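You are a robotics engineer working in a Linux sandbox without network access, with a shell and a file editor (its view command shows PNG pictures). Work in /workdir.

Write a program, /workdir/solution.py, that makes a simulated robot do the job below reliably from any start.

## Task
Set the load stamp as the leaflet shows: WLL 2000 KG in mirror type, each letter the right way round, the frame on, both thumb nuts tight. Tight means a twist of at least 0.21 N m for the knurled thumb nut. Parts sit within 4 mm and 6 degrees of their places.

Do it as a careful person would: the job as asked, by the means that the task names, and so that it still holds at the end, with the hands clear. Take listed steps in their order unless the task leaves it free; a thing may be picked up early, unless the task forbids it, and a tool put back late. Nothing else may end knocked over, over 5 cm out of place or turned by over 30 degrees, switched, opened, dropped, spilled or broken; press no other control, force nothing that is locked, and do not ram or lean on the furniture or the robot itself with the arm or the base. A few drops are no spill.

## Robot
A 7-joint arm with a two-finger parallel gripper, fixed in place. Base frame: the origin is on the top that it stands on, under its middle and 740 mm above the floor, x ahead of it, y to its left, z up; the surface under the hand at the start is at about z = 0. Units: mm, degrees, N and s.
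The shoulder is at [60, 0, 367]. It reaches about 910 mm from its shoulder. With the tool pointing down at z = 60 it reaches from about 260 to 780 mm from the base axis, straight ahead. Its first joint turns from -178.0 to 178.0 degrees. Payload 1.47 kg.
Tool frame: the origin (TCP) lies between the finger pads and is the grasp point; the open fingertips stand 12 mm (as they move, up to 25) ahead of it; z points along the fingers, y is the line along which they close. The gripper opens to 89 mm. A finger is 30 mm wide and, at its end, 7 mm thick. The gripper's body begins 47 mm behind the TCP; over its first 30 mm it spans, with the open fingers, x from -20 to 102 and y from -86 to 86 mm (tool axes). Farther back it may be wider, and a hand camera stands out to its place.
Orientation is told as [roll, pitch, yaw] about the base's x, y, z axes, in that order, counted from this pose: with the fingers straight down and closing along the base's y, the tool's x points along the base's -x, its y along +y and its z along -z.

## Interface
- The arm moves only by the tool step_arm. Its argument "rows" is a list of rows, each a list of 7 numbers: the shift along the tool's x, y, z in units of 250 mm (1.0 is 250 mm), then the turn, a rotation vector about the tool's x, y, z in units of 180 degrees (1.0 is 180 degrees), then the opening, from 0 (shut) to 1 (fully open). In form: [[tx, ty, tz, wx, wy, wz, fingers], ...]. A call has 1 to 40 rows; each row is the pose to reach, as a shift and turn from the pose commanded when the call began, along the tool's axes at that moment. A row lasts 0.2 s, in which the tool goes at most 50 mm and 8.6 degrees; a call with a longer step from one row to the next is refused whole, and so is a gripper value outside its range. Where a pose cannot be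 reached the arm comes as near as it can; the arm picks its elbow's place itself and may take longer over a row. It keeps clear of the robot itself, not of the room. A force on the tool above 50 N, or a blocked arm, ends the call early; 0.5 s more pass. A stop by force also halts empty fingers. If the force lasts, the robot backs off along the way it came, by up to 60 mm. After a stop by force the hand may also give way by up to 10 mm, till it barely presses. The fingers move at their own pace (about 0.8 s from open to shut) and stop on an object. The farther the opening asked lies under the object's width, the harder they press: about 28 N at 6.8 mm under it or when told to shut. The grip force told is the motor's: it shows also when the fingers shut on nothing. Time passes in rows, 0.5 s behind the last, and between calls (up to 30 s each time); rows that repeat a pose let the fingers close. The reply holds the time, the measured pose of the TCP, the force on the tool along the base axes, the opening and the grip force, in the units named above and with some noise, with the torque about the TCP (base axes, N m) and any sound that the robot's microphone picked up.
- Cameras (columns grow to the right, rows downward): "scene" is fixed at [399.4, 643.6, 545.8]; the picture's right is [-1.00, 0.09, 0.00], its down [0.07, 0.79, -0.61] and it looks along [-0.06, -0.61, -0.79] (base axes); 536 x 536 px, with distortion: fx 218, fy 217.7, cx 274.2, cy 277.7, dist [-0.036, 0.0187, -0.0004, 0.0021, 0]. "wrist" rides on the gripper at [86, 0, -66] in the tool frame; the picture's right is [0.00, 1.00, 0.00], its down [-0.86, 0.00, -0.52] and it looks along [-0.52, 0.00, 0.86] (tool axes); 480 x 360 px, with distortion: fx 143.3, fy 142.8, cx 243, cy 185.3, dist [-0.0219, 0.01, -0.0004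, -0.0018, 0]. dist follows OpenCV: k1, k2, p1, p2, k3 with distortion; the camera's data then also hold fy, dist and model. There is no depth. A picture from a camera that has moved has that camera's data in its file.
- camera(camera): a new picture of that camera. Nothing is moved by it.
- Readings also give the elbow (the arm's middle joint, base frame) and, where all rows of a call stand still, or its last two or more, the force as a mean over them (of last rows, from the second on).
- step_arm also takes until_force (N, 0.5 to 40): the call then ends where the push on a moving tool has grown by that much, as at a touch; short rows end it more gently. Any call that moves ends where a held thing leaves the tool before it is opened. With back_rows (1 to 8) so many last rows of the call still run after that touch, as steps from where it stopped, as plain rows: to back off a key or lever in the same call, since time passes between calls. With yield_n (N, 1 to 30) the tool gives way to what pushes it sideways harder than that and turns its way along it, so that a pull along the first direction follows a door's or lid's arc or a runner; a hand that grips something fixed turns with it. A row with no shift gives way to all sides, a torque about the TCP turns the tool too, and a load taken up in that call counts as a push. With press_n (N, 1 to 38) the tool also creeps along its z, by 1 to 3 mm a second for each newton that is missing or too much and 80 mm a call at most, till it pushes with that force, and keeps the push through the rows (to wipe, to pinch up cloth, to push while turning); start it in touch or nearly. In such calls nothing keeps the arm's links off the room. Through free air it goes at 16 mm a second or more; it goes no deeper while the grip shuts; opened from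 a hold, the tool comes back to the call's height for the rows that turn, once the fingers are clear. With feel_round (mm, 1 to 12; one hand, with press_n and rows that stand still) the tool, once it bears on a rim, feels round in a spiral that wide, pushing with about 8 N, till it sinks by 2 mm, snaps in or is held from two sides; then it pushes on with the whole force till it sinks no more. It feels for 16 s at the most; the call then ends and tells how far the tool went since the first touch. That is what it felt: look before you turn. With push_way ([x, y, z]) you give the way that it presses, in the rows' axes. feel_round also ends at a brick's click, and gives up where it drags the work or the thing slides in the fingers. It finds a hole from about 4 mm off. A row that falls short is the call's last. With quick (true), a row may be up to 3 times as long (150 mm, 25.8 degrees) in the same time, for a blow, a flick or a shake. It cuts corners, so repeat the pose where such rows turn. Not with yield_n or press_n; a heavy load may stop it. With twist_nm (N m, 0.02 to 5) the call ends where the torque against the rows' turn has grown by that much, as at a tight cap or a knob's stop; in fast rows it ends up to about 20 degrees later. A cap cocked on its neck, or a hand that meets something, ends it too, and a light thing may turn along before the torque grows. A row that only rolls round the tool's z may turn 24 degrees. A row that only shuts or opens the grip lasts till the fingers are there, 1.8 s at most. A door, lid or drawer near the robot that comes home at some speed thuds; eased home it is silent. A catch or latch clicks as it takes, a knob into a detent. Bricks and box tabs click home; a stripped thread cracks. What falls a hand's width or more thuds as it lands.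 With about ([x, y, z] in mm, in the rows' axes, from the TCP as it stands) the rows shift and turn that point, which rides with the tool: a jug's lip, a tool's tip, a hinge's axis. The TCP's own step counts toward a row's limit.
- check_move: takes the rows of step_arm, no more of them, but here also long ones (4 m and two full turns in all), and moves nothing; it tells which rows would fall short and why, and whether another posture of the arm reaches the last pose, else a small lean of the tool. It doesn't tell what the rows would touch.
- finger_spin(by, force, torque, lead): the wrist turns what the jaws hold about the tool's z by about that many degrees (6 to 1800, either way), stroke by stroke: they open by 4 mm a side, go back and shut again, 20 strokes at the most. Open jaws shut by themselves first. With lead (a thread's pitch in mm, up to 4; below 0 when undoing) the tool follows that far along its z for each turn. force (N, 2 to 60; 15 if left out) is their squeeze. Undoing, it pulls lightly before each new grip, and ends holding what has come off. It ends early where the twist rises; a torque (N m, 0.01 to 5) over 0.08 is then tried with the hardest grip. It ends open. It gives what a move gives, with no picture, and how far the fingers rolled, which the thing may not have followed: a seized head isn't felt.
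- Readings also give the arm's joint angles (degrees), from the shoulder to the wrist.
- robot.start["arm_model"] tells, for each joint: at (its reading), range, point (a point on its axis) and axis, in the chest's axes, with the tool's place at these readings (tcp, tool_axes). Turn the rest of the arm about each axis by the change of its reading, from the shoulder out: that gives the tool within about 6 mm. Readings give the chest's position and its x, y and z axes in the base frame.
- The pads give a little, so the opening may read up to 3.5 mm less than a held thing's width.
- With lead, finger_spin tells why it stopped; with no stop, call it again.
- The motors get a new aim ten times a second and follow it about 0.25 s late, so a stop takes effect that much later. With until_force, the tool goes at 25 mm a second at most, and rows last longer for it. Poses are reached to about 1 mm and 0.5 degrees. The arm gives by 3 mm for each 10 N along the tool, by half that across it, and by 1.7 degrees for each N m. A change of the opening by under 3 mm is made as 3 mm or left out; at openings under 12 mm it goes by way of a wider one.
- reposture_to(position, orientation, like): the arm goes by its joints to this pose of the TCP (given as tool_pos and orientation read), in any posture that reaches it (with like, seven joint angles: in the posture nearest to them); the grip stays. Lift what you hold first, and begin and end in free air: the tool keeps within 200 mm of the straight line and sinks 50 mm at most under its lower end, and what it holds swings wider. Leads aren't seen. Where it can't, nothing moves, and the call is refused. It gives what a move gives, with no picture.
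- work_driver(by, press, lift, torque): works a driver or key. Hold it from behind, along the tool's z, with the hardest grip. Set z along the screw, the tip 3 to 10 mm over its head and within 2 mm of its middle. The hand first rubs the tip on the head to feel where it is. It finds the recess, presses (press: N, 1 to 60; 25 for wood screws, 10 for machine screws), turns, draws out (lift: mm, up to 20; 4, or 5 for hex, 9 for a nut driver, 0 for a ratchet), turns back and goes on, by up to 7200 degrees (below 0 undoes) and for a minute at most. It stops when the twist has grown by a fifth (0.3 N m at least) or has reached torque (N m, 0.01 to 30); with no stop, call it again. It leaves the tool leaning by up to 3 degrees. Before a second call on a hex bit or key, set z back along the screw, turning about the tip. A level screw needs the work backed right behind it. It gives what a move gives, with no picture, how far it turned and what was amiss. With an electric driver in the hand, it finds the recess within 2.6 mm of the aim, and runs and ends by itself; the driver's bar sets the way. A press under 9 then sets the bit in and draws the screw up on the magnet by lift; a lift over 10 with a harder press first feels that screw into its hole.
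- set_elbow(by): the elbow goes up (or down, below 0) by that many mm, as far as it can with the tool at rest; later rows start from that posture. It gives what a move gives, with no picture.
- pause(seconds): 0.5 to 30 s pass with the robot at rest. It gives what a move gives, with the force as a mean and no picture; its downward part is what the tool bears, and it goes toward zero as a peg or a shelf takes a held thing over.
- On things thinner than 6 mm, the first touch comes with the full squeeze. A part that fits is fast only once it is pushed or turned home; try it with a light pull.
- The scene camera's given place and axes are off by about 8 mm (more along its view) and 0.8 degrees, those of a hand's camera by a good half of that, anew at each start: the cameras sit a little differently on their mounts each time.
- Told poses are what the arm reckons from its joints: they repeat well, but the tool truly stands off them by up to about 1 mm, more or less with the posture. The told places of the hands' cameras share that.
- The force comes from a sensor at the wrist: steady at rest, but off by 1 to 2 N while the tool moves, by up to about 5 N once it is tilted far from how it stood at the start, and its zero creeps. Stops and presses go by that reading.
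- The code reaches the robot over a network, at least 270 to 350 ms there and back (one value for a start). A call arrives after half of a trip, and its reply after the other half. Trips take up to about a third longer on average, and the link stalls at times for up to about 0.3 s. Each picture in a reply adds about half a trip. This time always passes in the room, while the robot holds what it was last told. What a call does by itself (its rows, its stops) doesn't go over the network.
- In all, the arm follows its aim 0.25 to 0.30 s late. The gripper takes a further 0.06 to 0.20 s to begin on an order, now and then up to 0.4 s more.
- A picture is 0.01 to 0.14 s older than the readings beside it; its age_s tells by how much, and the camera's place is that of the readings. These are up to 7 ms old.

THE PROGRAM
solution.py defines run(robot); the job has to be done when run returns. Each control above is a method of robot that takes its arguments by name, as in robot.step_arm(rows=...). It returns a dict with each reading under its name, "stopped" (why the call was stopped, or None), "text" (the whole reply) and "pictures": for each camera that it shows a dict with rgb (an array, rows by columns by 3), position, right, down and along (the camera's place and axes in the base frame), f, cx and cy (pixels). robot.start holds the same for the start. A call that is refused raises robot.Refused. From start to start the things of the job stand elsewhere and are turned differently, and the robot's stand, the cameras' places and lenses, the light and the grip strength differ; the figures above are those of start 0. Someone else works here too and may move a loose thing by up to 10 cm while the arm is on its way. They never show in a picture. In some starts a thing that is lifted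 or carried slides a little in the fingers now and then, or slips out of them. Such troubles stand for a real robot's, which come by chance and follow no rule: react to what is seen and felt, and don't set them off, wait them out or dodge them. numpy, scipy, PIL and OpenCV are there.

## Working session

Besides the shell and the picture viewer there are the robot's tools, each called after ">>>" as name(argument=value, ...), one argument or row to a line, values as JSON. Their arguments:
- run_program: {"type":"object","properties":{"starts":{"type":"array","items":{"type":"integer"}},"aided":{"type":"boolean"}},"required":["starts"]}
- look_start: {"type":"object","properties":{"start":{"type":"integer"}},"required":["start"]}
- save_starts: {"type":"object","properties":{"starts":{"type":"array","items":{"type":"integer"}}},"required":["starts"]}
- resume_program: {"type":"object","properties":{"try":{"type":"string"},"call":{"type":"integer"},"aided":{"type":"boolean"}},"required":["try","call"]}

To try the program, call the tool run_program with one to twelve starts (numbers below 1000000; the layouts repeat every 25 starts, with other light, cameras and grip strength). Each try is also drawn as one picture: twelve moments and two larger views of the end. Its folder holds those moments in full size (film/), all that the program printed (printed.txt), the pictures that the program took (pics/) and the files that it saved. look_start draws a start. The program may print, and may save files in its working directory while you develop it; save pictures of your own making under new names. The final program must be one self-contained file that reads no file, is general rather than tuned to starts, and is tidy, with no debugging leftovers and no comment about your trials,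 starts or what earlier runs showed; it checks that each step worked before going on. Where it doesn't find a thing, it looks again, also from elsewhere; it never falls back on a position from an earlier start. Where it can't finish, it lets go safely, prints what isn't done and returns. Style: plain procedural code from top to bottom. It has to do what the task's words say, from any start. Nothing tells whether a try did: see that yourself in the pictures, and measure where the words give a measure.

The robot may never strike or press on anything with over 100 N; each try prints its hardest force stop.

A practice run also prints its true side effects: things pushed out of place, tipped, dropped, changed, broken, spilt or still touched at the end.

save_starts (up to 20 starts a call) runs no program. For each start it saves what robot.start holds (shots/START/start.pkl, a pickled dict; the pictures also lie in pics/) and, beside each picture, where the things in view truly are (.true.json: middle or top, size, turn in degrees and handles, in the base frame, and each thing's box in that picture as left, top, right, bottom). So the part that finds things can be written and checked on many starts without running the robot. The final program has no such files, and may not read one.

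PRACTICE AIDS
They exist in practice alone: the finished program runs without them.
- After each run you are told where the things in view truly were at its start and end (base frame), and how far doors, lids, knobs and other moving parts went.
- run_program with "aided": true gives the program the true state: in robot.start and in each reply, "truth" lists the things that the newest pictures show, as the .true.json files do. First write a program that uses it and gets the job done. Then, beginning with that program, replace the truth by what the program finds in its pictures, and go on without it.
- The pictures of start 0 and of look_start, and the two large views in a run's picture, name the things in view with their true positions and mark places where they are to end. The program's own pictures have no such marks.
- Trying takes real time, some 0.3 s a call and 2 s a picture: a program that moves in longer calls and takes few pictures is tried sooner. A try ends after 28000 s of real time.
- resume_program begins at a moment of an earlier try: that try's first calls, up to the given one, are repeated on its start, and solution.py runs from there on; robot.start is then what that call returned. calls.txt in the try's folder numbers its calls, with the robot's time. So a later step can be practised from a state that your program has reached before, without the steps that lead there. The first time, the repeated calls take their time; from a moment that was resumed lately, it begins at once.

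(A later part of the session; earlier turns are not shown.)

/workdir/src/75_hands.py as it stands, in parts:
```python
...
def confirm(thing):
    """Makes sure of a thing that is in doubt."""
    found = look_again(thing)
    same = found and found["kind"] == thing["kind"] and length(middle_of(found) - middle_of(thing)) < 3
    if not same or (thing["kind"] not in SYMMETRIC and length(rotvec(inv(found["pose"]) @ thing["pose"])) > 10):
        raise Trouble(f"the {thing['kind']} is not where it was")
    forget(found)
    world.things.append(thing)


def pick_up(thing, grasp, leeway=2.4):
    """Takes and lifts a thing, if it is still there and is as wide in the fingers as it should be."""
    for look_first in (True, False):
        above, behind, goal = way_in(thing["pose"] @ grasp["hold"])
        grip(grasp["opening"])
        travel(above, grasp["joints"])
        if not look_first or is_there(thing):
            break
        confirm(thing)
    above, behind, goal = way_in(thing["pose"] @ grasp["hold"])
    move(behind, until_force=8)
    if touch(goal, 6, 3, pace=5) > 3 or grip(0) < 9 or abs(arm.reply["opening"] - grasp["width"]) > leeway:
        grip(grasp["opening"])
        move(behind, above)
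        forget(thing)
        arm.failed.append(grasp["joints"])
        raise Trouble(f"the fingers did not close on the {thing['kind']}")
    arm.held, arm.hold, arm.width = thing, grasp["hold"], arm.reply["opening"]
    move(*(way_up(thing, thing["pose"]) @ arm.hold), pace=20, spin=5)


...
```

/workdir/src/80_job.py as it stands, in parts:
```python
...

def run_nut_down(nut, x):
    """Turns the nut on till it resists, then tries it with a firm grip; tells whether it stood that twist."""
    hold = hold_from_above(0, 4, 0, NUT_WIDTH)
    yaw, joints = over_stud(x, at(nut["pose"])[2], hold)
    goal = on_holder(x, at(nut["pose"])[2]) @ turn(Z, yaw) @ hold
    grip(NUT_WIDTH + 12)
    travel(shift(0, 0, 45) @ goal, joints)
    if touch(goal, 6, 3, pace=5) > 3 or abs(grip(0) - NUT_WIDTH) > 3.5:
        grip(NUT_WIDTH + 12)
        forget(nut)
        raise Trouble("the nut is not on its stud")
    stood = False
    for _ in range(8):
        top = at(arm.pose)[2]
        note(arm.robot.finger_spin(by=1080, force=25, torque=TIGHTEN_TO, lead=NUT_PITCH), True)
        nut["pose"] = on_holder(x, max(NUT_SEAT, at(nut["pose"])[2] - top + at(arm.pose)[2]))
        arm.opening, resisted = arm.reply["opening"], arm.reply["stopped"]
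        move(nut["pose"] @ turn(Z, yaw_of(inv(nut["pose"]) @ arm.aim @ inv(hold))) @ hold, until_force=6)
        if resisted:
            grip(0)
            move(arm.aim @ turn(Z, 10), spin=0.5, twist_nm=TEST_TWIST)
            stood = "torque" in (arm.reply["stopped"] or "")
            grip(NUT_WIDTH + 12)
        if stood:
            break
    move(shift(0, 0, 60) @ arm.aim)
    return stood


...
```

```bash
cd /workdir && cat dev/log.py dev/main.py dev/chaos.py dev/off.py; cat tmp/at.sh tmp/ln.sh tmp/vw.py tmp/ed.py
```

```text
# ---- dev only: logging
import pickle, time
np.set_printoptions(suppress=True,precision=2,linewidth=170)
KIND={'letter w block':'W','letter l block':'L','blank block':'blank','figure two block':'2','zero block':'0','kilogram block':'KG','figure four block':'4','letter t block':'T','knurled thumb nut':'nut','clamp frame':'frame','type holder':'holder','frame rest':'rest','type board':'board','leaflet':'leaflet'}
LOG=open('log.txt','w',buffering=1); CALLS=[0]
def log(*a): print(*a,file=LOG)
class Logged:
    def __init__(s,r): s.r=r; s.truth=r.start.get('truth')
    def __getattr__(s,n):
        f=getattr(s.r,n)
        if n in('start','Refused'): return f
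        def call(**k):
            import sys
            who=[]; fr=sys._getframe(1)
            while fr and len(who)<4: who.append(fr.f_code.co_name); fr=fr.f_back
            try: r=f(**k)
            except s.r.Refused as e:
                CALLS[0]+=1; log(CALLS[0],n,'REFUSED',e); raise
            CALLS[0]+=1
            a={x:y for x,y in k.items() if x not in('rows','position','orientation','like')}
            if 'tool_pos' in r:
                H=world.holder['pose'] if hasattr(world,'holder') else np.eye(4)
                P=shift(r['tool_pos']); P[:3,:3]=Rotation.from_euler('xyz',r['orientation'],degrees=True).as_matrix(); P=inv(H)@P
                F=np.array(r.get('mean force',r['wrist_force']))@H[:3,:3]; T=np.array(r['torque'])@H[:3,:3]
                extra=[l for l in r['text'].split('\n') if l.split(':')[0] not in('t','tool_pos','orientation','wrist_force','mean force','torque','opening','grip_force','joint angles','elbow','chest position','chest axes',"joints allow a turn about the tool's z of") and l.strip()]
                log(CALLS[0],f"t{r['t']:.0f}",'<'.join(who[::1][:3]),n if n!='step_arm' else len(k['rows']),a or '','uvz',at(P).round(1),'rpy',Rotation.from_matrix(P[:3,:3]).as_euler('xyz',degrees=True).round(1),'F',F.round(1),'T',T.round(2),'op',r['opening'],'|',' / '.join(extra)[:330])
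            else: log(CALLS[0],'<'.join(who[:3]),n,a)
            if r.get('truth'): s.truth=r['truth']
            return r
        return call
def checkpoint(tag):
    pickle.dump((dict(vars(world)),{k:v for k,v in vars(arm).items() if k not in('robot','reply')}),open(f'state_{tag}.pkl','wb')); log('CHECKPOINT',tag,'call',CALLS[0])
def restore(robot,f):
    w,a=pickle.load(open(f,'rb')); vars(world).update(w); arm.failed=[]; vars(arm).update(a); arm.robot=robot; note(robot.start)
def truth(*ks):
    H=world.holder['pose']
    for t in arm.robot.truth or []:
        if KIND[t['name']] in ks: log('   TRUE',KIND[t['name']],apply(inv(H),[t['centre']])[0].round(1),'yaw',round((t['yaw']-yaw_of(H)+180)%360-180),'tilt',t['tilt'],t['foot_top_z'],{k:v for k,v in t.items() if k not in('name','centre','yaw','tilt','foot_top_z','size','box')} )
_mf=measure_frame
def measure_frame(*a):
    r=_mf(*a); p=inv(world.holder['pose'])@world.frame['pose']; log('  ## frame rpy',Rotation.from_matrix(p[:3,:3]).as_euler('xyz',degrees=True).round(1),'offs',np.round(frame_offsets(),1)); truth('frame'); return r
_insp=inspect
def inspect(s,p):
    r=_insp(s,p)
    if hasattr(world,'table'):
        H=world.holder['pose']
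        for t in arm.robot.truth or []:
            if KIND[t['name']] not in LARGE and length(np.subtract(t['centre'],p)[:2])<25: log('   TRUE',KIND[t['name']],apply(inv(H),[t['centre']])[0].round(1),'yaw',round((t['yaw']-yaw_of(H)+180)%360-180),'tilt',t['tilt'],t['foot_top_z'], 'found mid',r and apply(inv(H),[middle_of(r)])[0].round(1))
    return r
RESUME=None
try: RESUME=open('/workdir/dev/resume.txt').read().split() or None
except FileNotFoundError: pass
def spy(name,show):
    f=globals()[name]
    def g(*a,**k):
        t0=time.process_time(); r=f(*a,**k); log('  ##',name,show(r,*a,**k),f'{time.process_time()-t0:.1f}s'); return r
    globals()[name]=g
def rel(P): p=inv(world.holder['pose'])@P; return f"uvz{at(p).round(1)} yaw{yaw_of(p):.0f} lean{lean_of(p):.0f}"
def desc(t): return t and f"{t['kind']} {rel(t['pose'])} s{t.get('score',0):.0f}"
spy('inspect',lambda r,s,p:f"{s} {apply(inv(world.holder['pose']),[p])[0].round()} -> {desc(r)}")
spy('read_block',lambda r,*a:desc(r))
spy('is_there',lambda r,t:f"{desc(t)} {r}")
spy('fit_edges',lambda r,T,V,reaches,*a,**k:f"{r} {len(V)}v "+(desc(T[0]) if T and T[0]['kind']!='holder' else str(at(T[0]['pose']).round(2))+f" {yaw_of(T[0]['pose']):.2f}") if T else '')
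_fit=fit_edges
def fit_edges(T,*a,**k):
    return (_fit if T and T[0]['kind'] not in WIDTH else _fit.__closure__[0].cell_contents)(T,*a,**k)
_agree=agreement
def agreement(kind,poses,clues,shifts=np.zeros((1,2))):
    r=_agree(kind,poses,clues,shifts)
    if len(shifts)==289: log('  ## agreement',kind,r.max(1).round(),shifts[r[0].argmax()])
    return r
spy('plan_shift',lambda r,b:f"{desc(b)} -> "+(f"w{r[0]['width']:.0f} cost{r[0]['cost']:.1f} tilt{lean_of(b['pose']@r[0]['hold'],-Z):.0f} to {rel(r[1])} tilt{lean_of(r[1]@r[0]['hold'],-Z):.0f}" if r else 'None'))
spy('setting_grasp',lambda r,b,p:f"{desc(b)} -> "+(f"cost{r['cost']:.1f} side{at(r['hold'])[0]}" if r else 'None'))
spy('holder_stays',lambda r:r); spy('try_travel',lambda r,*a:r) if 0 else 0; spy('feel_into',lambda r,*a:r)
spy('height_over',lambda r,p:f"{r:.1f}")
spy('touch',lambda r,*a,**k:f"{r:.1f}")
_print=print
def print(*a,**k):
    _print(*a,**k)
    if 'file' not in k: _print('PRINT',*a,file=LOG)
_snap=snap; VIEWS=[]
def snap():
    v=_snap(); VIEWS.append((CALLS[0],v.told,v.lens,v.gap,cv2.imencode('.png',v.rgb.astype(np.uint8))[1]))
    if arm.held: truth(arm.held['kind']); log('   HELD',desc(arm.held))
    return v
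def insist(name, step, *arguments):
    for attempt in range(10):
        try:
            if attempt: let_go()
            step(*arguments); return True
        except Exception as trouble:
            print(f"Trouble in {name}: {trouble}.")
            if not isinstance(trouble,Trouble):
                import traceback; log(traceback.format_exc())
            if hasattr(world,'holder'): checkpoint(f'T{CALLS[0]}')
            if attempt>=5: return False
def run(robot):
    robot=Logged(robot); first=0
    if RESUME: restore(robot,f'/workdir/runs/{RESUME[0]}/state_{RESUME[1]}.pkl'); first=int(RESUME[-1])
    else: learn_arm(robot); world.lens_in_hand = inv(arm.pose) @ view_of(robot.start["pictures"]["wrist"]).told
    try:
        for k,step in list(enumerate(STEPS))[first:]:
            if k: checkpoint(k)
            log('STEP',k,step[0])
            if not insist(*step): print('GAVE UP'); break
            truth(*KIND.values()) if k in (9,12) else truth(LINE[k-1] if 0<k<9 else 'frame' if k==10 else 'nut') if k else [log('   KNOWN',desc(t)) for t in world.things]
        else: print('DONE')
        insist('clearing',let_go)
    finally: [pickle.dump(VIEWS[k:k+60],open(f'views_{k}.pkl','wb')) for k in range(0,len(VIEWS),60)]
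# ---- dev only: deliberate drops to practise recovery
import json
DROPS=json.load(open('/workdir/dev/chaos.json')); RNG=[None]
def fumble(goal,lo):
    k=arm.held['kind']
    if RNG[0] is None: RNG[0]=np.random.default_rng(int(abs(world.mount[0,3])*1e4))
    rng=RNG[0]
    if DROPS.get(k,0)>0 and rng.random()<DROPS[k]:
        DROPS[k]-=1
        a=rng.uniform(0,2*np.pi); d=rng.uniform(0,lo); p=shift(d*np.cos(a),d*np.sin(a),15)@goal
        if k=='frame' or rng.random()<0.4: p=shift(rng.uniform(0,1)*(at(goal)-at(arm.pose))*[1,1,0]+[0,0,25])@arm.pose
        travel(p)
        arm.opening=arm.width+8; held,arm.held=arm.held,None
        move(shift(*rng.uniform(-12,12,2),0)@p@turn(Z,rng.uniform(-5,5)),pace=6); grip(0); arm.held=held
        raise Trouble(f'CHAOS dropped the {k}')
_carry=carry_over
def carry_over(x,z,yaw=0,joints=None):
    fumble(on_holder(x,z+65)@turn(Z,yaw)@arm.hold,50); return _carry(x,z,yaw,joints)
_lower=lower_frame
def lower_frame():
    fumble(shift(0,0,60)@either_way_round(on_holder(0,FRAME_SEAT))[0]@arm.hold,0); return _lower()
import glob,pickle,sys,time
sys.path.insert(0,'/workdir/dev')
for f in sorted(glob.glob('/workdir/src/*.py')): exec(compile(open(f).read(),f,'exec'))
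from truth import things as true_things
np.set_printoptions(suppress=True,precision=2,linewidth=170)
KIND={'letter w block':'W','letter l block':'L','blank block':'blank','figure two block':'2','zero block':'0','kilogram block':'KG','figure four block':'4','letter t block':'T','knurled thumb nut':'nut','clamp frame':'frame','type holder':'holder','frame rest':'rest','type board':'board','leaflet':'leaflet'}
def from_truth(T):
    out=[]
    for t in T:
        k=KIND[t['name']]; P=flat(*t['centre'][:2],t['yaw'],t['foot_top_z'][0])
        if k=='holder': P=P@shift(0,-49.4,0)
        out.append(dict(kind=k,pose=P,tilt=t['tilt'],true=t))
    H=[t for t in out if t['kind']=='holder'][0]['pose']
    if not any(t['kind']=='leaflet' for t in out): out.append(dict(kind='leaflet',pose=H@shift(20,300,0),tilt=0))
    return out
def fake(i):
    learn_arm(SimpleNamespace(start=pickle.load(open(f'/workdir/shots/{i%25}/start.pkl','rb'))))
DATA={int(f.split('start')[1].split('/')[0]):f for f in sorted(glob.glob('/workdir/runs/01[234]_start*/data.pkl'))}
def save(f,im): cv2.imwrite(f,np.ascontiguousarray(np.clip(im,0,255).astype(np.uint8)[...,::-1]) if im.ndim==3 else np.clip(im,0,255).astype(np.uint8))
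def load(i):
    d=pickle.load(open(DATA[i],'rb')); fake(i)
    V=[SimpleNamespace(**dict(v,rgb=np.float32(v['rgb']))) for v in d['views']]
    world.mount=np.eye(4); world.things=[]; world.unseen=0; world.views=[]
    world.lens_in_hand=inv(V[0].tool)@V[0].told
    T=from_truth(d['truth'])
    return V,T
def tiles(t,k,f='/workdir/tmp/a.png'):
    t=[np.dstack([x]*3) if x.ndim==2 else x for x in t]
    while len(t)%k: t.append(t[0]*0)
    save(f,np.vstack([np.hstack(t[r*k:r*k+k]) for r in range(len(t)//k)]))
def of(T,k): return [t for t in T if t['kind']==k]
def err(P,T,k):
    e=min([inv(t['pose'])@P for t in of(T,k)],key=lambda e:length(at(e)[:2])); return np.r_[at(e)[:2],(yaw_of(e)+90)%180-90].round(1)
def big(i):
    V,T=load(i)
    hi=[v for v in V if v.tag=='high']; mid=[v for v in V if v.tag in('high','mid')]
    c=np.mean([eye_of(v) for v in hi],0)
    _,rgb,seen=mosaic(hi,c*[1,1,0],400,8); ch=chroma(rgb)[seen]; world.wood=np.median(ch[ch[:,1]<np.median(ch[:,1])+0.05],0)
    H,s=match_patches('holder',hi,c,500,22); F,f=match_patches('frame',hi,at(H),400,26,range(0,180,3))
    y=round(yaw_of(H))
    L,l=match_patches('leaflet',mid,at(H@shift(0,300,0)),160,0,range(y-16,y+17,2))
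    B=[match_patches('board',mid,at(H@shift(u,0,0)),160,9,range(y-45,y+46,2))[0] for u in(-300,300)]
    world.things=[dict(kind='holder',pose=H),dict(kind='frame',pose=shift(0,0,21)@F),dict(kind='leaflet',pose=L)]+[dict(kind='board',pose=b) for b in B]
    return V,T
def ready(i):
    V,T=load(i); c=pickle.load(open(f'/workdir/tmp/cal{i}.pkl','rb')); world.mount,world.things,world.wood=c['mount'],c['things'],c['wood']
    for t in T: t['views']=[v for v in V if v.tag==('close',t.get('true',{}).get('name'),tuple(t.get('true',{}).get('centre',())))]
    return V,T
def state(run,k):
    fake(int(run.split('start')[1]))
    w,a=pickle.load(open(f'/workdir/runs/{run}/state_{k}.pkl','rb')); vars(world).update(w); vars(arm).update(a); arm.reply={'opening':arm.opening}
    return {c:SimpleNamespace(told=t,lens=l,gap=g,rgb=np.float32(cv2.imdecode(r,1))) for f in glob.glob(f'/workdir/runs/{run}/views_*.pkl') for c,t,l,g,r in pickle.load(open(f,'rb'))}
def rel(P): p=inv(world.holder['pose'])@P; return f"uvz{at(p).round(1)} yaw{yaw_of(p):.0f} lean{lean_of(p):.0f}"
def desc(t): return t and f"{t['kind']} {rel(t['pose'])} s{t.get('score',0):.0f}"
#!/bin/bash
# at.sh run pattern before after [nth] [width]
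n=$(grep -n "$2" /workdir/runs/$1/log.txt | sed -n "${5:-1}p" | cut -d: -f1)
/workdir/tmp/ln.sh $1 $((n-$3)) $((n+$4)) ${6:-170} | grep -v "## touch\|CHECKP\|<look\|genexpr><try" | sed 's/ | $//; s/move<//; s/ t[0-9]* / /'
#!/bin/bash
# ln.sh run fromline toline [width]
sed -n "$2,$3p" /workdir/runs/$1/log.txt | grep -v "snap<\|height_over" | sed "s/: the force on the tool.*//; s/, 'push_way[^}]*//; s/reposture_to//; s/try_travel<//; s/'until_force'/uf/; s/  */ /g; s/\[ /[/g; s/ \]/]/g; s/\. / /g; s/\.\]/]/g" | cut -c1-${4:-190}
import sys,pickle,numpy as np,cv2
# usage: vw.py run call1 call2 ... (nearest views at/after these calls)
import glob
V=[v for f in glob.glob(f'/workdir/runs/{sys.argv[1]}/views_*.pkl') for v in pickle.load(open(f,'rb'))]
t=[]
for c in map(int,sys.argv[2:]):
    v=min(V,key=lambda v:abs(v[0]-c)); im=cv2.resize(cv2.imdecode(v[4],1)[:260],None,fx=1.4,fy=1.4,interpolation=cv2.INTER_CUBIC)[...,::-1].copy()
    cv2.putText(im,str(v[0]),(4,16),0,0.6,(0,255,255),1); t.append(im)
while len(t)%2: t.append(t[0]*0)
cv2.imwrite('/workdir/tmp/a.png',np.vstack([np.hstack(t[i:i+2]) for i in range(0,len(t),2)]))
def sub(f,a,b,cnt=1):
    f='/workdir/'+f; s=open(f).read(); assert s.count(a)>=1,(f,a); open(f,'w').write(s.replace(a,b,cnt))
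def between(f,a,b,new):
    f='/workdir/'+f; s=open(f).read(); i=s.index(a); j=s.index(b,i) if b else len(s); open(f,'w').write(s[:i]+new+s[j:])
```

```bash
cd /workdir && for r in 025_start17; do grep -n "STEP 1[12]\|PRINT" runs/$r/log.txt; n=$(grep -n "STEP 11" runs/$r/log.txt | cut -d: -f1); sed -n "$n,\$p" runs/$r/log.txt | grep "run_nut_down" | sed "s/{'by[^}]*}//; s/  */ /g; s/<fasten<insist//; s/move<//; s/run_nut_down//" | cut -c1-260 | head -70; done
```

```text
918:PRINT Trouble in putting the frame on: CHAOS dropped the frame.
984:STEP 11 tightening the first nut
998:PRINT Trouble in tightening the first nut: CHAOS dropped the nut.
1014:PRINT Trouble in tightening the first nut: CHAOS dropped the nut.
1105:PRINT Trouble in tightening the first nut: the nut does not come tight.
1142:STEP 12 tightening the second nut
1197:PRINT Trouble in tightening the second nut: the nut is not down on the frame.
1200:PRINT Trouble in tightening the second nut: a place is out of reach.
1203:PRINT Trouble in tightening the second nut: a place is out of reach.
1206:PRINT Trouble in tightening the second nut: a place is out of reach.
1209:PRINT Trouble in tightening the second nut: a place is out of reach.
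1212:PRINT Trouble in tightening the second nut: a place is out of reach.
1214:PRINT GAVE UP
715 t1340 grip< 3 uvz [128.2 -0.5 113. ] rpy [ -0.3 0. 159.7] F [-0. -0.5 -0.4] T [0.03 0.01 0.01] op 39.2 | 
718 t1346 grip< 3 uvz [128.6 0.4 63.9] rpy [ 0.1 -0.1 150.5] F [ 0.1 -0.1 -0. ] T [ 0.04 -0.02 0.03] op 27.9 | 
719 t1410  finger_spin uvz [129.9 0.3 60.9] rpy [ 0.4 -0.2 -30.7] F [-0.6 -0.4 -0.1] T [ 0.1 -0.04 0.02] op 42.0 | fingers rolled: 1080.0 / strokes: 7
720 t1411 <fasten 1 {'until_force': 6} uvz [128.2 -0.1 60.9] rpy [ -0.1 -0.1 -30.7] F [-0.2 -0.7 -0.2] T [ 0.08 -0.03 0.02] op 42.0 | 
721 t1473  finger_spin uvz [128.8 1.4 56.5] rpy [ 0.6 0.2 -40.7] F [-0.1 -0.8 -0.5] T [ 0.13 -0.01 0.01] op 41.6 | fingers rolled: 910.0 / strokes: 6
722 t1474 <fasten 1 {'until_force': 6} uvz [129. -0.1 57.5] rpy [ 0.1 0.2 -40.7] F [ 0.1 -0.9 -0.4] T [0.1 0.02 0.02] op 41.6 | 
723 t1547  finger_spin uvz [130.2 0.2 56.7] rpy [ 0.1 0. 170.5] F [-0.1 -0.9 -0.4] T [ 0.08 -0.04 0.02] op 41.1 | fingers rolled: 497.0 / strokes: 8
724 t1548 <fasten 1 {'until_force': 6} uvz [128.6 -0.3 57.8] rpy [ 0.1 0. 170.5] F [-0.3 -0.7 -0.5] T [ 0.07 -0.04 0.02] op 41.1 | 
725 t1622  finger_spin uvz [129.7 1.4 55.8] rpy [ 0. 0.3 15.7] F [ 0.1 -1.3 -0.5] T [0.14 0.06 0.02] op 41.1 | fingers rolled: 335.0 / strokes: 10
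726 t1623 <fasten 1 {'until_force': 6} uvz [128.7 0.3 57.2] rpy [-0.4 0. 15.7] F [ 0.2 -1.1 -0.4] T [0.13 0.04 0.02] op 41.1 | 
727 t1696  finger_spin uvz [128.8 0.9 56.6] rpy [0.3 0.3 5.9] F [-0.1 -1.2 -0. ] T [0.14 0. 0.02] op 41.1 | fingers rolled: 540.0 / strokes: 8
728 t1697 <fasten 1 {'until_force': 6} uvz [129. -0.3 56.4] rpy [ 0. -0.1 5.9] F [-0.1 -1.5 -0.2] T [ 0.19 -0.01 0.02] op 41.1 | 
729 t1762  finger_spin uvz [128.7 0.1 56.2] rpy [ 0.3 0.1 -146. ] F [-0.5 -1.6 -0. ] T [ 0.2 -0.05 0.02] op 41.1 | fingers rolled: 503.0 / strokes: 7 / stopped: the twist at the wrist rose to the torque asked for
730 t1763 <fasten 1 {'until_force': 6} uvz [129.3 0.9 57.3] rpy [ 0. 0. -146.] F [-0.1 -1.3 -0.1] T [ 0.14 -0.01 0.02] op 41.1 | 
731 t1765 grip< 3 uvz [129.3 0.8 57.2] rpy [ -0.1 -0.1 -145.9] F [-0.1 -1.7 -0.1] T [ 0.06 -0.08 0.16] op 27.3 | 
732 t1771 <fasten 20 {'twist_nm': 0.27} uvz [129.2 0.6 57.1] rpy [ -0.1 0.1 -155.4] F [-0.3 -1.4 -0.4] T [ 0.17 -0.07 0.27] op 27.9 | 
733 t1773 grip< 3 uvz [129.2 0.6 57. ] rpy [ -0.1 0.1 -156. ] F [-0.3 -1.4 -0. ] T [ 0.16 -0.06 0.02] op 40.0 | 
734 t1812  finger_spin uvz [129.1 0.3 56.6] rpy [ 0.1 -0.3 120.1] F [-0.3 -1.5 -0.1] T [ 0.18 -0.06 0.01] op 41.6 | fingers rolled: 320.0 / strokes: 5 / stopped: the twist at the wrist rose to the torque asked for
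735 t1813 <fasten 1 {'until_force': 6} uvz [129.1 0.3 56.6] rpy [ 0.1 -0.3 120.1] F [-0.2 -1.3 0.1] T [ 0.17 -0.04 0.01] op 41.6 | 
736 t1815 grip< 3 uvz [129. 0.4 57.1] rpy [ 0.1 -0.2 120.4] F [-0.4 -1.1 0.7] T [ 0.21 -0.11 0.17] op 27.3 | 
737 t1821 <fasten 20 {'twist_nm': 0.27} uvz [129. 0.8 56.7] rpy [ 0.3 0. 110.6] F [-0.3 -1.5 -0.1] T [0.2 0.05 0.13] op 27.9 | 
738 t1823 grip< 3 uvz [128.9 0.1 56.8] rpy [ 0. -0.3 110.1] F [-0.3 -1.4 -0.1] T [ 0.2 -0.05 0.01] op 40.0 | 
739 t1892  finger_spin uvz [129.3 0.1 53.9] rpy [ -0.3 0. 177.3] F [ 0. -1.7 0.1] T [0.21 0.01 0.01] op 42.5 | fingers rolled: 470.0 / strokes: 8 / stopped: the twist at the wrist rose to the torque asked for
740 t1893 <fasten 1 {'until_force': 6} uvz [129.3 0.4 57.4] rpy [ -0.3 0. 177.3] F [ 0.1 -1.5 0.1] T [0.18 0.01 0.01] op 42.5 | 
741 t1895 grip< 3 uvz [129.2 0.3 57.1] rpy [ -0.3 0. 177.6] F [ 0.1 -2. 0.2] T [0.34 0.03 0.2 ] op 27.5 | 
742 t1901 <fasten 20 {'twist_nm': 0.27} uvz [129.5 0.2 56.9] rpy [ -0.1 -0.1 167.5] F [-0.2 -1.4 0.2] T [0.19 0.03 0.07] op 27.9 | 
743 t1902 grip< 3 uvz [129.4 0.2 57.8] rpy [ -0.1 -0.1 167.5] F [ 0.1 -1.8 0. ] T [0.22 0.01 0.01] op 40.0 | 
744 t1904 <fasten 2 uvz [128.6 0. 117.7] rpy [ -0.1 -0.1 167.4] F [ 0.2 -1.6 -0.2] T [0.19 0.03 0.01] op 40.0 | 
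746 t1906 grip< 3 uvz [129.1 -0.2 119.7] rpy [ -0.1 -0.1 167.5] F [ 0.1 -1.8 0. ] T [0.21 0.01 0.01] op 40.0 | 
749 t1912 grip< 3 uvz [128.6 0.2 56.9] rpy [ 0. 0.1 179.8] F [ 0. -0.6 0.5] T [0.34 0.05 0.12] op 27.3 | 
750 t1976  finger_spin uvz [128.8 0.7 55.1] rpy [ 0.2 -0.4 -39.1] F [-0.1 -1.7 -0.8] T [0.24 0.01 0.01] op 41.6 | fingers rolled: 940.0 / strokes: 6
751 t1977 <fasten 1 {'until_force': 6} uvz [128.2 0.3 57.2] rpy [ 0.2 -0.4 -39.1] F [ 0.3 -1.9 0. ] T [0.25 0.04 0.01] op 41.6 | 
752 t2046  finger_spin uvz [128.2 0.5 55.7] rpy [ 0.1 -0.5 -35.7] F [ 0. -1.8 0.2] T [ 0.28 -0.03 0.01] op 41.6 | fingers rolled: 900.0 / strokes: 6
753 t2046 <fasten 1 {'until_force': 6} uvz [128.6 0.2 57.6] rpy [ 0.1 -0.5 -35.7] F [-0.2 -2.1 0. ] T [ 0.28 -0.04 0.01] op 41.6 | 
754 t2112  finger_spin uvz [129.2 0.9 57.5] rpy [ 0.2 0.6 86.1] F [-0.2 -1.8 0. ] T [ 0.23 -0.04 0.01] op 41.1 | fingers rolled: 649.0 / strokes: 6
755 t2113 <fasten 1 {'until_force': 6} uvz [129. 0.4 57.4] rpy [-0.1 0.1 86.1] F [-0.1 -1.7 -0.1] T [ 0.22 -0.01 0.01] op 41.1 | 
756 t2173  finger_spin uvz [129.4 0.4 57.4] rpy [ 0.5 -0.1 -42.4] F [ 0. -1.9 -0.3] T [0.25 0.05 0.01] op 40.7 | fingers rolled: 850.0 / strokes: 6
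757 t2174 <fasten 1 {'until_force': 6} uvz [128.8 -0.2 57.5] rpy [ 0. 0.3 -42.4] F [ 0. -1.7 -0.4] T [0.2 0.01 0.01] op 40.7 | 
758 t2243  finger_spin uvz [129.6 0.5 55.9] rpy [-0.1 0.4 -4.3] F [ 0.1 -1.7 -1.3] T [0.23 0.04 0.01] op 42.0 | fingers rolled: 283.0 / strokes: 8
759 t2244 <fasten 1 {'until_force': 6} uvz [128.9 -0. 56.7] rpy [-0.3 -0.1 -4.3] F [ 0.3 -1.8 -0.4] T [0.25 0.05 0.01] op 42.0 | 
760 t2306  finger_spin uvz [129.2 0.3 55.7] rpy [ 0. 0. 174.9] F [ 0.5 -1.9 -0.4] T [0.23 0.07 0.01] op 41.1 | fingers rolled: 404.0 / strokes: 7
761 t2308 <fasten 1 {'until_force': 6} uvz [129. 0.3 57.9] rpy [ 0. 0. 174.9] F [ 0.5 -1.7 -0.6] T [0.2 0.09 0.01] op 41.1 | 
762 t2351  finger_spin uvz [128.9 0.3 56.2] rpy [ -0.2 0.7 111.7] F [ 0.5 -1.6 -0.5] T [0.21 0.06 0.02] op 41.1 | fingers rolled: 421.0 / strokes: 5 / stopped: the twist at the wrist rose to the torque asked for
763 t2352 <fasten 1 {'until_force': 6} uvz [129.2 0.4 57.5] rpy [ 0.2 0. 111.7] F [ 0.4 -1.8 -0.5] T [0.22 0.07 0.01] op 41.6 | 
764 t2354 grip< 3 uvz [129.1 0.5 57.2] rpy [ 0.1 0. 111.8] F [ 0.5 -1.7 -0.4] T [0.22 0.06 0.1 ] op 27.3 | 
765 t2355 <fasten 20 {'twist_nm': 0.27} uvz [129. 0.5 57.2] rpy [ 0. 0.1 111.6] F [ 0.5 -1.7 -0.6] T [0.22 0.06 0.05] op 27.3 | stopped in row 3: the torque grew by the amount asked; the commanded pose is now the measured one
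766 t2357 grip< 3 uvz [129. 0.4 57.2] rpy [ 0. 0.1 111.7] F [ 0.5 -1.8 -0.4] T [0.23 0.08 0.01] op 40.5 | 
767 t2358 <fasten 2 uvz [127.9 0.8 117. ] rpy [ 0. 0.1 111.7] F [ 0.6 -1.8 -0.7] T [0.23 0.1 0.01] op 40.5 | 
792 t2407 grip< 3 uvz [-128.6 -0.5 112.2] rpy [ -0.2 0. 120.5] F [ 0.6 -1.7 -0.8] T [0.21 0.08 0.01] op 40.0 | 
795 t2413 grip< 3 uvz [-128.8 -0.2 65.1] rpy [ 0.2 0.1 120. ] F [ 0.9 -1.5 -0.4] T [0.2 0.1 0.02] op 27.9 | 
796 t2478  finger_spin uvz [-128.8 1. 62.4] rpy [ 0.3 0.8 -60.6] F [ 0.5 -1.8 -1.3] T [0.22 0.1 0.01] op 41.6 | fingers rolled: 1080.0 / strokes: 7
797 t2479 <fasten 1 {'until_force': 6} uvz [-129.2 -0.5 60.9] rpy [ 0.1 0.1 -60.6] F [ 0.6 -1.7 -0.7] T [0.21 0.1 0.01] op 41.6 | 
798 t2542  finger_spin uvz [-128. 0.6 57.1] rpy [ 0.1 0. -70.7] F [ 0.6 -1.6 -1.5] T [0.2 0.12 0.01] op 42.0 | fingers rolled: 910.0 / strokes: 6
799 t2544 <fasten 1 {'until_force': 6} uvz [-129.7 0.5 58. ] rpy [ 0.1 0. -70.7] F [ 0.6 -1.5 -0.9] T [0.18 0.1 0.02] op 42.0 | 
800 t2608  finger_spin uvz [-127.8 1.5 59.2] rpy [ 0.4 0.7 32.8] F [ 0.5 -1.6 -0.6] T [0.2 0.11 0.02] op 42.5 | fingers rolled: 470.0 / strokes: 7
801 t2609 <fasten 1 {'until_force': 6} uvz [-128.9 -0.3 59.3] rpy [ 0.1 0.1 32.8] F [ 0.5 -1.6 -0.4] T [0.2 0.09 0.02] op 42.5 | 
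802 t2647  finger_spin uvz [-129.4 0.9 60.1] rpy [ 0.1 -0.3 27.5] F [ 0.6 -1.4 -0.7] T [0.21 0.08 0.02] op 41.6 | fingers rolled: 243.0 / strokes: 5 / stopped: the twist at the wrist rose to the torque asked for
803 t2648 <fasten 1 {'until_force': 6} uvz [-128.3 0.3 59.7] rpy [-0.2 0.1 27.5] F [ 0.3 -1.5 -0.7] T [0.2 0.07 0.01] op 41.6 | 
804 t2650 grip< 3 uvz [-128.9 0.9 59.5] rpy [-0. 0.1 27.6] F [-0. -0.1 -0.4] T [0.38 0.16 0.09] op 27.5 | 
805 t2652 <fasten 20 {'twist_nm': 0.27} uvz [-128.9 0.8 59.5] rpy [ 0.1 0.1 27.5] F [-0.1 -0.5 -0.8] T [0.16 0.07 0.02] op 27.5 | stopped in row 3: the torque grew by the amount asked; the commanded pose is now the measured one
806 t2653 grip< 3 uvz [-129. 0.9 59.4] rpy [ 0.1 0.1 27.5] F [ 0.4 -1.4 -0.6] T [0.19 0.07 0.02] op 39.6 | 
807 t2655 <fasten 2 uvz [-128.8 1.2 119.3] rpy [-0.1 0. 27.6] F [ 0.4 -1.7 -0.7] T [0.21 0.07 0.01] op 39.6 | 
```

```bash
cd /workdir && ls runs/025_start17 | grep -v "^state_\|^views_" ; cat runs/025_start17/printed.txt | tail -30 | cut -c1-250; grep "TRUE nut" runs/025_start17/log.txt | tail -3;  grep "TRUE nut" runs/025_start19/log.txt | tail -3
```

```text
calls.txt
film
film.png
log.txt
pics
printed.txt
solution.py
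Trouble in putting the frame on: CHAOS dropped the frame.
Trouble in tightening the first nut: CHAOS dropped the nut.
Trouble in tightening the first nut: CHAOS dropped the nut.
Trouble in tightening the first nut: the nut does not come tight.
Trouble in tightening the second nut: the nut is not down on the frame.
Trouble in tightening the second nut: a place is out of reach.
Trouble in tightening the second nut: a place is out of reach.
Trouble in tightening the second nut: a place is out of reach.
Trouble in tightening the second nut: a place is out of reach.
Trouble in tightening the second nut: a place is out of reach.
GAVE UP
   TRUE nut [ 96.9   5.1 122. ] yaw -151 tilt 0 [115.0, 128.0] {}
   TRUE nut [127.5  -0.2  34. ] yaw 70 tilt 0 [27.0, 41.0] {}
   TRUE nut [-131.7    2.4  108. ] yaw -91 tilt 180 [101.0, 115.0] {}
   TRUE nut [-128.3    0.3  107. ] yaw 41 tilt 0 [101.0, 114.0] {}
   TRUE nut [128.8  -1.5  34. ] yaw -169 tilt 0 [28.0, 41.0] {}
   TRUE nut [-129.2   -1.8   35. ] yaw 65 tilt 0 [28.0, 41.0] {}
```

```bash
cd /workdir && for r in 021_start0 021_start8 025_start19 025_start1 025_start11; do echo == $r; grep "finger_spin\|twist_nm" runs/$r/log.txt | sed "s/{'by[^}]*}//; s/  */ /g; s/<fasten<insist//; s/move<//; s/run_nut_down//; s/rpy \[[^]]*\]//; s/F \[[^]]*\]//; s/; the commanded.*//" | cut -c1-200 | head -14; done
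```

```text
== 021_start0
578 t1185  finger_spin uvz [129.3 0.4 61.6]   T [ 0.03 -0.05 0.03] op 41.6 | fingers rolled: 1080.0 / strokes: 7
580 t1250  finger_spin uvz [128.9 -0.4 56.2]   T [-0.03 -0.04 0.03] op 41.3 | fingers rolled: 1020.0 / strokes: 7
582 t1299  finger_spin uvz [128.5 0.6 56.5]   T [ 0. -0.05 0.03] op 41.3 | fingers rolled: 393.0 / strokes: 5 / stopped: the twist at the wrist rose to the torque asked for
585 t1304 <fasten 20 {'twist_nm': 0.27} uvz [128.7 -0.1 57.7]   T [ 0. -0.07 0.03] op 27.2 | stopped in row 4: the torque grew by the amount asked
612 t1414  finger_spin uvz [-128.7 -0.3 61.7]   T [-0.05 -0.01 0.04] op 41.6 | fingers rolled: 1070.0 / strokes: 7
614 t1477  finger_spin uvz [-128.7 -0.8 58.9]   T [-0.08 -0.02 0.02] op 41.6 | fingers rolled: 900.0 / strokes: 6
616 t1556  finger_spin uvz [-129.4 -0.1 57.2]   T [-0.06 -0.05 0.02] op 41.3 | fingers rolled: 723.0 / strokes: 8
618 t1570  finger_spin uvz [-129.2 0. 57. ]   T [-0.06 -0.02 0.02] op 41.6 | fingers rolled: 1.0 / strokes: 2 / stopped: the twist at the wrist rose to the torque asked for
621 t1580 <fasten 20 {'twist_nm': 0.27} uvz [-129.3 0. 56.9]   T [-0.09 -0.04 0.25] op 28.0 | 
623 t1642  finger_spin uvz [-128.8 0. 55.6]   T [-0.08 -0.07 0.02] op 42.4 | fingers rolled: 675.0 / strokes: 7 / stopped: the twist at the wrist rose to the torque asked for
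626 t1647 <fasten 20 {'twist_nm': 0.27} uvz [-128.5 0.2 56.8]   T [ 0. -0.1 0.08] op 27.2 | stopped in row 3: the torque grew by the amount asked
== 021_start8
565 t1125  finger_spin uvz [128.7 -0.1 60. ]   T [-0.06 -0.03 0.01] op 42.0 | fingers rolled: 1080.0 / strokes: 7
567 t1189  finger_spin uvz [128.4 -0.5 57.3]   T [-0.06 -0.05 0. ] op 42.0 | fingers rolled: 960.0 / strokes: 6
569 t1225  finger_spin uvz [128.8 -0.2 56.9]   T [-0.1 -0.03 0. ] op 41.7 | fingers rolled: 257.0 / strokes: 4 / stopped: the twist at the wrist rose to the torque asked for
572 t1230 <fasten 20 {'twist_nm': 0.27} uvz [129.3 -0.2 56.8]   T [-0.08 -0.07 0. ] op 27.3 | stopped in row 3: the torque grew by the amount asked
604 t1366  finger_spin uvz [-129. 0. 62.3]   T [-0.02 0.03 0.01] op 41.7 | fingers rolled: 1080.0 / strokes: 7
606 t1430  finger_spin uvz [-129.1 -0.2 58.7]   T [-0.03 -0.01 0. ] op 41.1 | fingers rolled: 950.0 / strokes: 6
608 t1499  finger_spin uvz [-129.4 -0.7 56.7]   T [-0.06 -0.02 0.01] op 41.7 | fingers rolled: 363.0 / strokes: 8 / stopped: the twist at the wrist rose to the torque asked for
611 t1503 <fasten 20 {'twist_nm': 0.27} uvz [-129.4 -0.7 56.7]   T [-0.1 -0.14 0.03] op 27.6 | stopped in row 3: the torque grew by the amount asked
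== 025_start19
667 t1306  finger_spin uvz [129.4 0.2 61.3]   T [-0.1 -0.03 0.02] op 41.4 | fingers rolled: 1080.0 / strokes: 7
669 t1370  finger_spin uvz [129.8 0.5 57.8]   T [-0.11 -0.02 0.01] op 41.4 | fingers rolled: 910.0 / strokes: 6
671 t1433  finger_spin uvz [128.4 -0.2 57.2]   T [-0.11 -0.04 0.01] op 41.4 | fingers rolled: 449.0 / strokes: 7 / stopped: the twist at the wrist rose to the torque asked for
674 t1438 <fasten 20 {'twist_nm': 0.27} uvz [128.9 -0.2 57.3]   T [-0.22 0.02 -0.03] op 27.4 | stopped in row 3: the torque grew by the amount asked
722 t1580  finger_spin uvz [-128.1 0.5 63.4]   T [-0.12 -0.02 0. ] op 41.0 | fingers rolled: 1080.0 / strokes: 7
724 t1644  finger_spin uvz [-129.7 0.4 62. ]   T [-0.11 -0.02 0. ] op 41.0 | fingers rolled: 910.0 / strokes: 6
726 t1692  finger_spin uvz [-128.6 0.3 62.3]   T [-0.15 0.02 0. ] op 41.4 | fingers rolled: 181.0 / strokes: 5 / stopped: the twist at the wrist rose to the torque asked for
729 t1696 <fasten 20 {'twist_nm': 0.27} uvz [-128.6 0. 62.3]   T [-0.17 -0.04 -0.02] op 27.7 | stopped in row 4: the torque grew by the amount asked
== 025_start1
725 t1515  finger_spin uvz [129.3 -3.4 60.7]   T [-0.04 0.17 0. ] op 41.2 | fingers rolled: 1080.0 / strokes: 7
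727 t1580  finger_spin uvz [129.1 -3.1 58.2]   T [-0.05 0.15 0. ] op 41.2 | fingers rolled: 980.0 / strokes: 6
729 t1627  finger_spin uvz [129.1 -3.7 56.2]   T [-0.03 0.11 0.01] op 41.2 | fingers rolled: 230.0 / strokes: 5 / stopped: the twist at the wrist rose to the torque asked for
732 t1631 <fasten 20 {'twist_nm': 0.27} uvz [129.4 0.4 57.3]   T [ 0. 0.17 -0.06] op 27.2 | stopped in row 4: the torque grew by the amount asked
748 t1672  finger_spin uvz [128.1 -1.3 56.6]   T [-0.07 0.16 0. ] op 41.6 | fingers rolled: 1.0 / strokes: 2 / stopped: the twist at the wrist rose to the torque asked for
751 t1677 <fasten 21 {'twist_nm': 0.27} uvz [127.6 0.1 57.4]   T [-0.03 0.09 -0.08] op 27.2 | stopped in row 3: the torque grew by the amount asked
767 t1717  finger_spin uvz [128.1 -0.9 56.6]   T [-0.09 0.1 0. ] op 41.2 | fingers rolled: 1.0 / strokes: 2 / stopped: the twist at the wrist rose to the torque asked for
770 t1722 <fasten 20 {'twist_nm': 0.27} uvz [127.7 -0.5 57.5]   T [-0.04 0.04 -0.02] op 27.2 | stopped in row 4: the torque grew by the amount asked
786 t1761  finger_spin uvz [128. -0.4 56.3]   T [-0.09 0.1 0. ] op 41.6 | fingers rolled: 1.0 / strokes: 2 / stopped: the twist at the wrist rose to the torque asked for
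789 t1766 <fasten 20 {'twist_nm': 0.27} uvz [127.8 0.2 57.1]   T [-0.1 0.09 -0.05] op 27.6 | stopped in row 4: the torque grew by the amount asked
805 t1806  finger_spin uvz [127.7 -0.1 56.4]   T [-0.04 0.08 0. ] op 41.2 | fingers rolled: 1.0 / strokes: 2 / stopped: the twist at the wrist rose to the torque asked for
808 t1811 <fasten 20 {'twist_nm': 0.27} uvz [127.9 -0.5 57.7]   T [-0.02 0.02 0. ] op 27.2 | stopped in row 4: the torque grew by the amount asked
== 025_start11
881 t1656  finger_spin uvz [128.9 -0.4 60.7]   T [ 0.01 0.17 -0.03] op 41.6 | fingers rolled: 1080.0 / strokes: 7
883 t1719  finger_spin uvz [128.8 -0. 58.1]   T [ 0.09 0.19 -0.02] op 41.6 | fingers rolled: 920.0 / strokes: 6
885 t1796  finger_spin uvz [129.1 -1.5 70.6]   T [ 0.12 0.16 -0.02] op 0.0 | fingers rolled: 799.0 / strokes: 6 / stopped: the grip shut on nothing
888 t1803 <fasten 20 {'twist_nm': 0.27} uvz [129.2 -0. 70. ]   T [ 0.14 0.17 -0.02] op 0.0 | 
890 t1808  finger_spin uvz [129.3 -0.1 69.9]   T [ 0.14 0.16 -0.02] op 0.0 | fingers rolled: 0.0 / strokes: 0 / stopped: the jaws are shut, and hold nothing
893 t1815 <fasten 20 {'twist_nm': 0.27} uvz [128.3 0.2 70.4]   T [ 0.12 0.17 -0.02] op 0.0 | 
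895 t1820  finger_spin uvz [128.3 0.2 70.3]   T [ 0.09 0.19 -0.02] op 0.0 | fingers rolled: 0.0 / strokes: 0 / stopped: the jaws are shut, and hold nothing
898 t1827 <fasten 20 {'twist_nm': 0.27} uvz [129. 0.7 70.1]   T [ 0.07 0.19 -0.02] op 0.0 | 
900 t1832  finger_spin uvz [129. 0.7 70. ]   T [ 0.07 0.17 -0.02] op 0.0 | fingers rolled: 0.0 / strokes: 0 / stopped: the jaws are shut, and hold nothing
903 t1839 <fasten 21 {'twist_nm': 0.27} uvz [129.4 -0.7 70.3]   T [ 0.06 0.19 -0.02] op 0.0 | 
905 t1844  finger_spin uvz [129.5 -0.7 70.3]   T [ 0.04 0.2 -0.02] op 0.0 | fingers rolled: 0.0 / strokes: 0 / stopped: the jaws are shut, and hold nothing
908 t1851 <fasten 20 {'twist_nm': 0.27} uvz [129.1 -0.1 70.1]   T [ 0.05 0.19 -0.02] op 0.0 | 
910 t1856  finger_spin uvz [128.8 0.2 70.1]   T [ 0.06 0.21 -0.02] op 0.0 | fingers rolled: 0.0 / strokes: 0 / stopped: the jaws are shut, and hold nothing
913 t1863 <fasten 20 {'twist_nm': 0.27} uvz [128.8 -0.2 70.3]   T [ 0.04 0.21 -0.02] op 0.0 | 
```

```bash
cd /workdir && for r in runs/02[1235]_start*; do echo "$(basename $r): $(grep PRINT $r/log.txt | sed 's/PRINT Trouble in [^:]*: //; s/PRINT //; s/the //; s/ in the fingers//; s/fingers did not close on the/noclose/; s/is not where it was/notthere/' | uniq -c | sed 's/^ *//' | tr '\n' ' ' | cut -c1-420)"; done
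```

```text
021_start0: 1 DONE 
021_start12: 1 blank notthere. 1 frame is not seated. 5 fingers cannot get at the frame. 1 GAVE UP 
021_start3: 1 L has slipped. 1 a move ended early (stopped in row 1: held thing left the tool; the commanded pose is now the measured one). 1 L notthere. 1 blank has slipped. 1 0 notthere. 1 frame has slipped. 5 fingers cannot get at the frame. 1 GAVE UP 
021_start8: 1 0 has slipped. 1 KG has slipped. 1 a move ended early (None). 1 DONE 
022_start10: 1 CHAOS dropped frame. 5 fingers cannot get at the frame. 1 GAVE UP 
022_start13: 1 CHAOS dropped frame. 5 no clear way leads to a pose. 1 GAVE UP 
022_start2: 1 CHAOS dropped frame. 1 fingers cannot get at the frame. 1 CHAOS dropped frame. 3 fingers cannot get at the frame. 1 GAVE UP 
022_start4: 2 no clear way leads to a pose. 1 CHAOS dropped frame. 5 fingers cannot get at the frame. 1 GAVE UP 
022_start5: 1 CHAOS dropped frame. 1 frame has slipped. 1 CHAOS dropped frame. 3 fingers cannot get at the frame. 1 GAVE UP 
022_start6: 1 CHAOS dropped frame. 1 noclose frame. 1 frame has slipped. 3 no clear way leads to a pose. 1 GAVE UP 
022_start7: 1 CHAOS dropped frame. 5 fingers cannot get at the frame. 1 GAVE UP 
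022_start9: 1 L notthere. 1 no clear way leads to a pose. 4 no L is to be found. 1 GAVE UP 
023_start9: 
025_start1: 1 L notthere. 1 CHAOS dropped frame. 1 CHAOS dropped nut. 5 nut is not down on the frame. 1 GAVE UP 
025_start11: 1 blank has slipped. 5 0 has slipped. 1 CHAOS dropped frame. 1 frame notthere. 2 CHAOS dropped nut. 1 nut does not come tight. 1 nut is not on its stud. 2 no nut is to be found. 1 GAVE UP 
025_start14: 1 noclose 0. 1 CHAOS dropped frame. 5 frame notthere. 1 GAVE UP 
025_start15: 1 L has slipped. 1 blank notthere. 5 no blank is to be found. 1 GAVE UP 
025_start16: 1 CHAOS dropped frame. 1 noclose frame. 1 frame has slipped. 2 CHAOS dropped nut. 5 no nut is to be found. 1 GAVE UP 
025_start17: 1 CHAOS dropped frame. 2 CHAOS dropped nut. 1 nut does not come tight. 1 nut is not down on the frame. 5 a place is out of reach. 1 GAVE UP 
025_start18: 1 blank has slipped. 1 CHAOS dropped frame. 2 CHAOS dropped nut. 3 noclose nut. 1 nut does not go onto the stud. 1 GAVE UP 
025_start19: 1 CHAOS dropped frame. 2 noclose frame. 1 CHAOS dropped nut. 1 DONE grep: runs/023_start9/log.txt: No such file or directory
```

```bash
cd /workdir && tmp/at.sh 025_start15 "blank is not where" 42 2 1 170
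```

```text
358 grip<pick_up 3 uvz [-247.4 -217.5 36] rpy [0 0 -30.4] F [-0.5 -0.4 0.1] T [0.07 -0.1 0] op 22.0
359 pick_up<bring_block 3 uvz [-247.8 -217.3 95.9] rpy [0 -0.1 -30.3] F [-0.4 -0.2 -0.6] T [0.04 -0.03 0] op 22.0
 TRUE blank [10.1 0.6 91] yaw -179 tilt 0 [80.0, 102.0] {}
 HELD blank uvz[9.6 0.5 79.7] yaw0 lean0 s78
 ## holder_stays True 0.0s
362 lower_onto<bring_block 2 {uf: 6} uvz [8.7 0 71.6] rpy [-0.1 -0.3 179.8] F [-0.4 -0.2 -0.9] T [0.04 -0.04 0] op 22.0
363 touch<g 13 {uf: 3} uvz [8.6 -0.2 50.8] rpy [-0.1 -0.3 179.8] F [-0.3 -0.3 0.8] T [0.02 -0.08 0.01] op 22.0 | stopped in row 12
 ## feel_into True 0.0s
364 grip<release 3 uvz [8.5 -0.3 50.7] rpy [-0.1 -0.3 179.8] F [-0.5 -0.1 -0] T [0.01 -0.06 0] op 33.9
365 leave_in_pocket<bring_block 2 uvz [8.5 -0.2 106.3] rpy [-0.2 -0.3 179.7] F [-0.5 -0.2 -0.9] T [0.04 -0.06 -0.01] op 33.9
366 grip<push_home 3 uvz [8.4 -0.1 106] rpy [-0.1 -0.3 179.8] F [-0.4 -0.3 -0.2] T [0.05 -0.06 0] op 0.0
368 touch<g 6 {uf: 6} uvz [-20 -0.9 49.8] rpy [0.3 0.1 -179.8] F [-0.3 -0.5 -0.2] T [0.08 -0.05 0.01] op 0.0
369 touch<g 15 {uf: 4} uvz [4.5 -0.4 50] rpy [0.3 -0 -179.8] F [-1.1 -0.6 -0.5] T [0.04 -0.03 -0.01] op 0.0 | stopped in row 15
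370 push_home<set_block 3 uvz [-3.3 -0.8 109.7] rpy [0.2 0 -179.8] F [-0.5 -0.8 -0.2] T [0.11 -0.06 0] op 0.0
371 grip<set_block 3 uvz [-3.3 -0.8 109.6] rpy [0.3 0.1 -179.8] F [-0.4 -0.3 -0.2] T [0.05 -0.05 0] op 88.9
 ## agreement blank [84 84] [-5 -5]
 ## is_there blank uvz[25 0 15] yaw0 lean0 s78 False 0.0s
 ## read_block blank uvz[26 -0.2 15] yaw179 lean0 s33 3.1s
 TRUE L [39.8 1 30] yaw 0 tilt 0 [15.0, 46.0] found mid None
 TRUE blank [25 0.1 26] yaw 180 tilt 0 [15.0, 37.0] found mid None
 ## inspect block [25 0 26] -> None 3.4s
PRINT Trouble in setting block 4 (blank): the blank is not where it was.
384 rise<let_go 5 uvz [-31.4 74.4 119.7] rpy [0.2 0 165.8] F [-0 0.1 -0.1] T [-0.02 0.01 0] op 88.9
```

```bash
cd /workdir && tmp/at.sh 025_start14 "did not close on the 0" 12 0 1 170; echo; tmp/at.sh 025_start14 "frame is not where it was" 16 0 1 170;  echo; tmp/at.sh 025_start1 "L is not where it was" 16 0 1 170
```

```text
 ## agreement 0 [204 204] [0 0]
 ## is_there 0 uvz[-264.4 220.3 0] yaw124 lean0 s196 True 0.0s
464 pick_up<shift_block 2 {uf: 8} uvz [-276.5 238.2 64.9] rpy [0.3 -20.1 -56.1] F [0.2 -0.1 1.2] T [0.05 0.07 0.01] op 37.2
465 touch<g 6 {uf: 6} uvz [-270.8 229.3 36.5] rpy [0.3 -20.1 -56.1] F [-0.3 -0.3 1] T [0.06 -0 0.05] op 37.2
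466 grip<pick_up 3 uvz [-270.8 229.4 36.7] rpy [0.3 -20.1 -56.1] F [-0.2 -0.2 1] T [0.07 0.02 0.04] op 0.0
467 grip<pick_up 3 uvz [-270.8 229.4 36.7] rpy [0.3 -20.1 -56.1] F [-0.2 -0.2 1] T [0.07 0.03 0.04] op 36.9
468 pick_up<shift_block 3 uvz [-276.8 238 110.4] rpy [0.3 -20 -56.1] F [-0.2 0.2 1.2] T [0.01 0.01 0.03] op 36.9
PRINT Trouble in setting block 8 (0): the fingers did not close on the 0.

 ## fit_edges 369 4v frame uvz[-29.9 -158.6 9.4] yaw178 lean25 s0 0.3s
 ## frame rpy [25.5 0 177.9] offs [166.1 13.7]
 TRUE frame [-29.6 -155.3 16] yaw -2 tilt 37 [0.0, 32.0] {}
 ## fit_edges 273 2v [431.69 -116.28 0] -41.86 0.0s
567 grip<pick_up 3 uvz [71.9 84.9 122.6] rpy [-0.1 -0.2 101.8] F [0.1 -0.1 1.4] T [0.01 0.02 0.02] op 26.0
 ## fit_edges 43 1v frame uvz[-29.8 -158.3 9.9] yaw178 lean25 s0 0.0s
 ## is_there frame uvz[-29.8 -158.3 9.9] yaw178 lean25 s0 False 0.1s
PRINT Trouble in putting the frame on: the frame is not where it was.

 ## is_there L uvz[122.3 164.5 0] yaw-33 lean0 s143 False 0.0s
 ## read_block blank uvz[103.1 150.3 16.3] yaw-51 lean105 s-17 2.5s
 ## read_block T uvz[96.4 155.1 0] yaw144 lean0 s60 2.6s
 ## inspect block [122 164 15] -> None 5.4s
PRINT Trouble in setting block 2 (L): the L is not where it was.
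```

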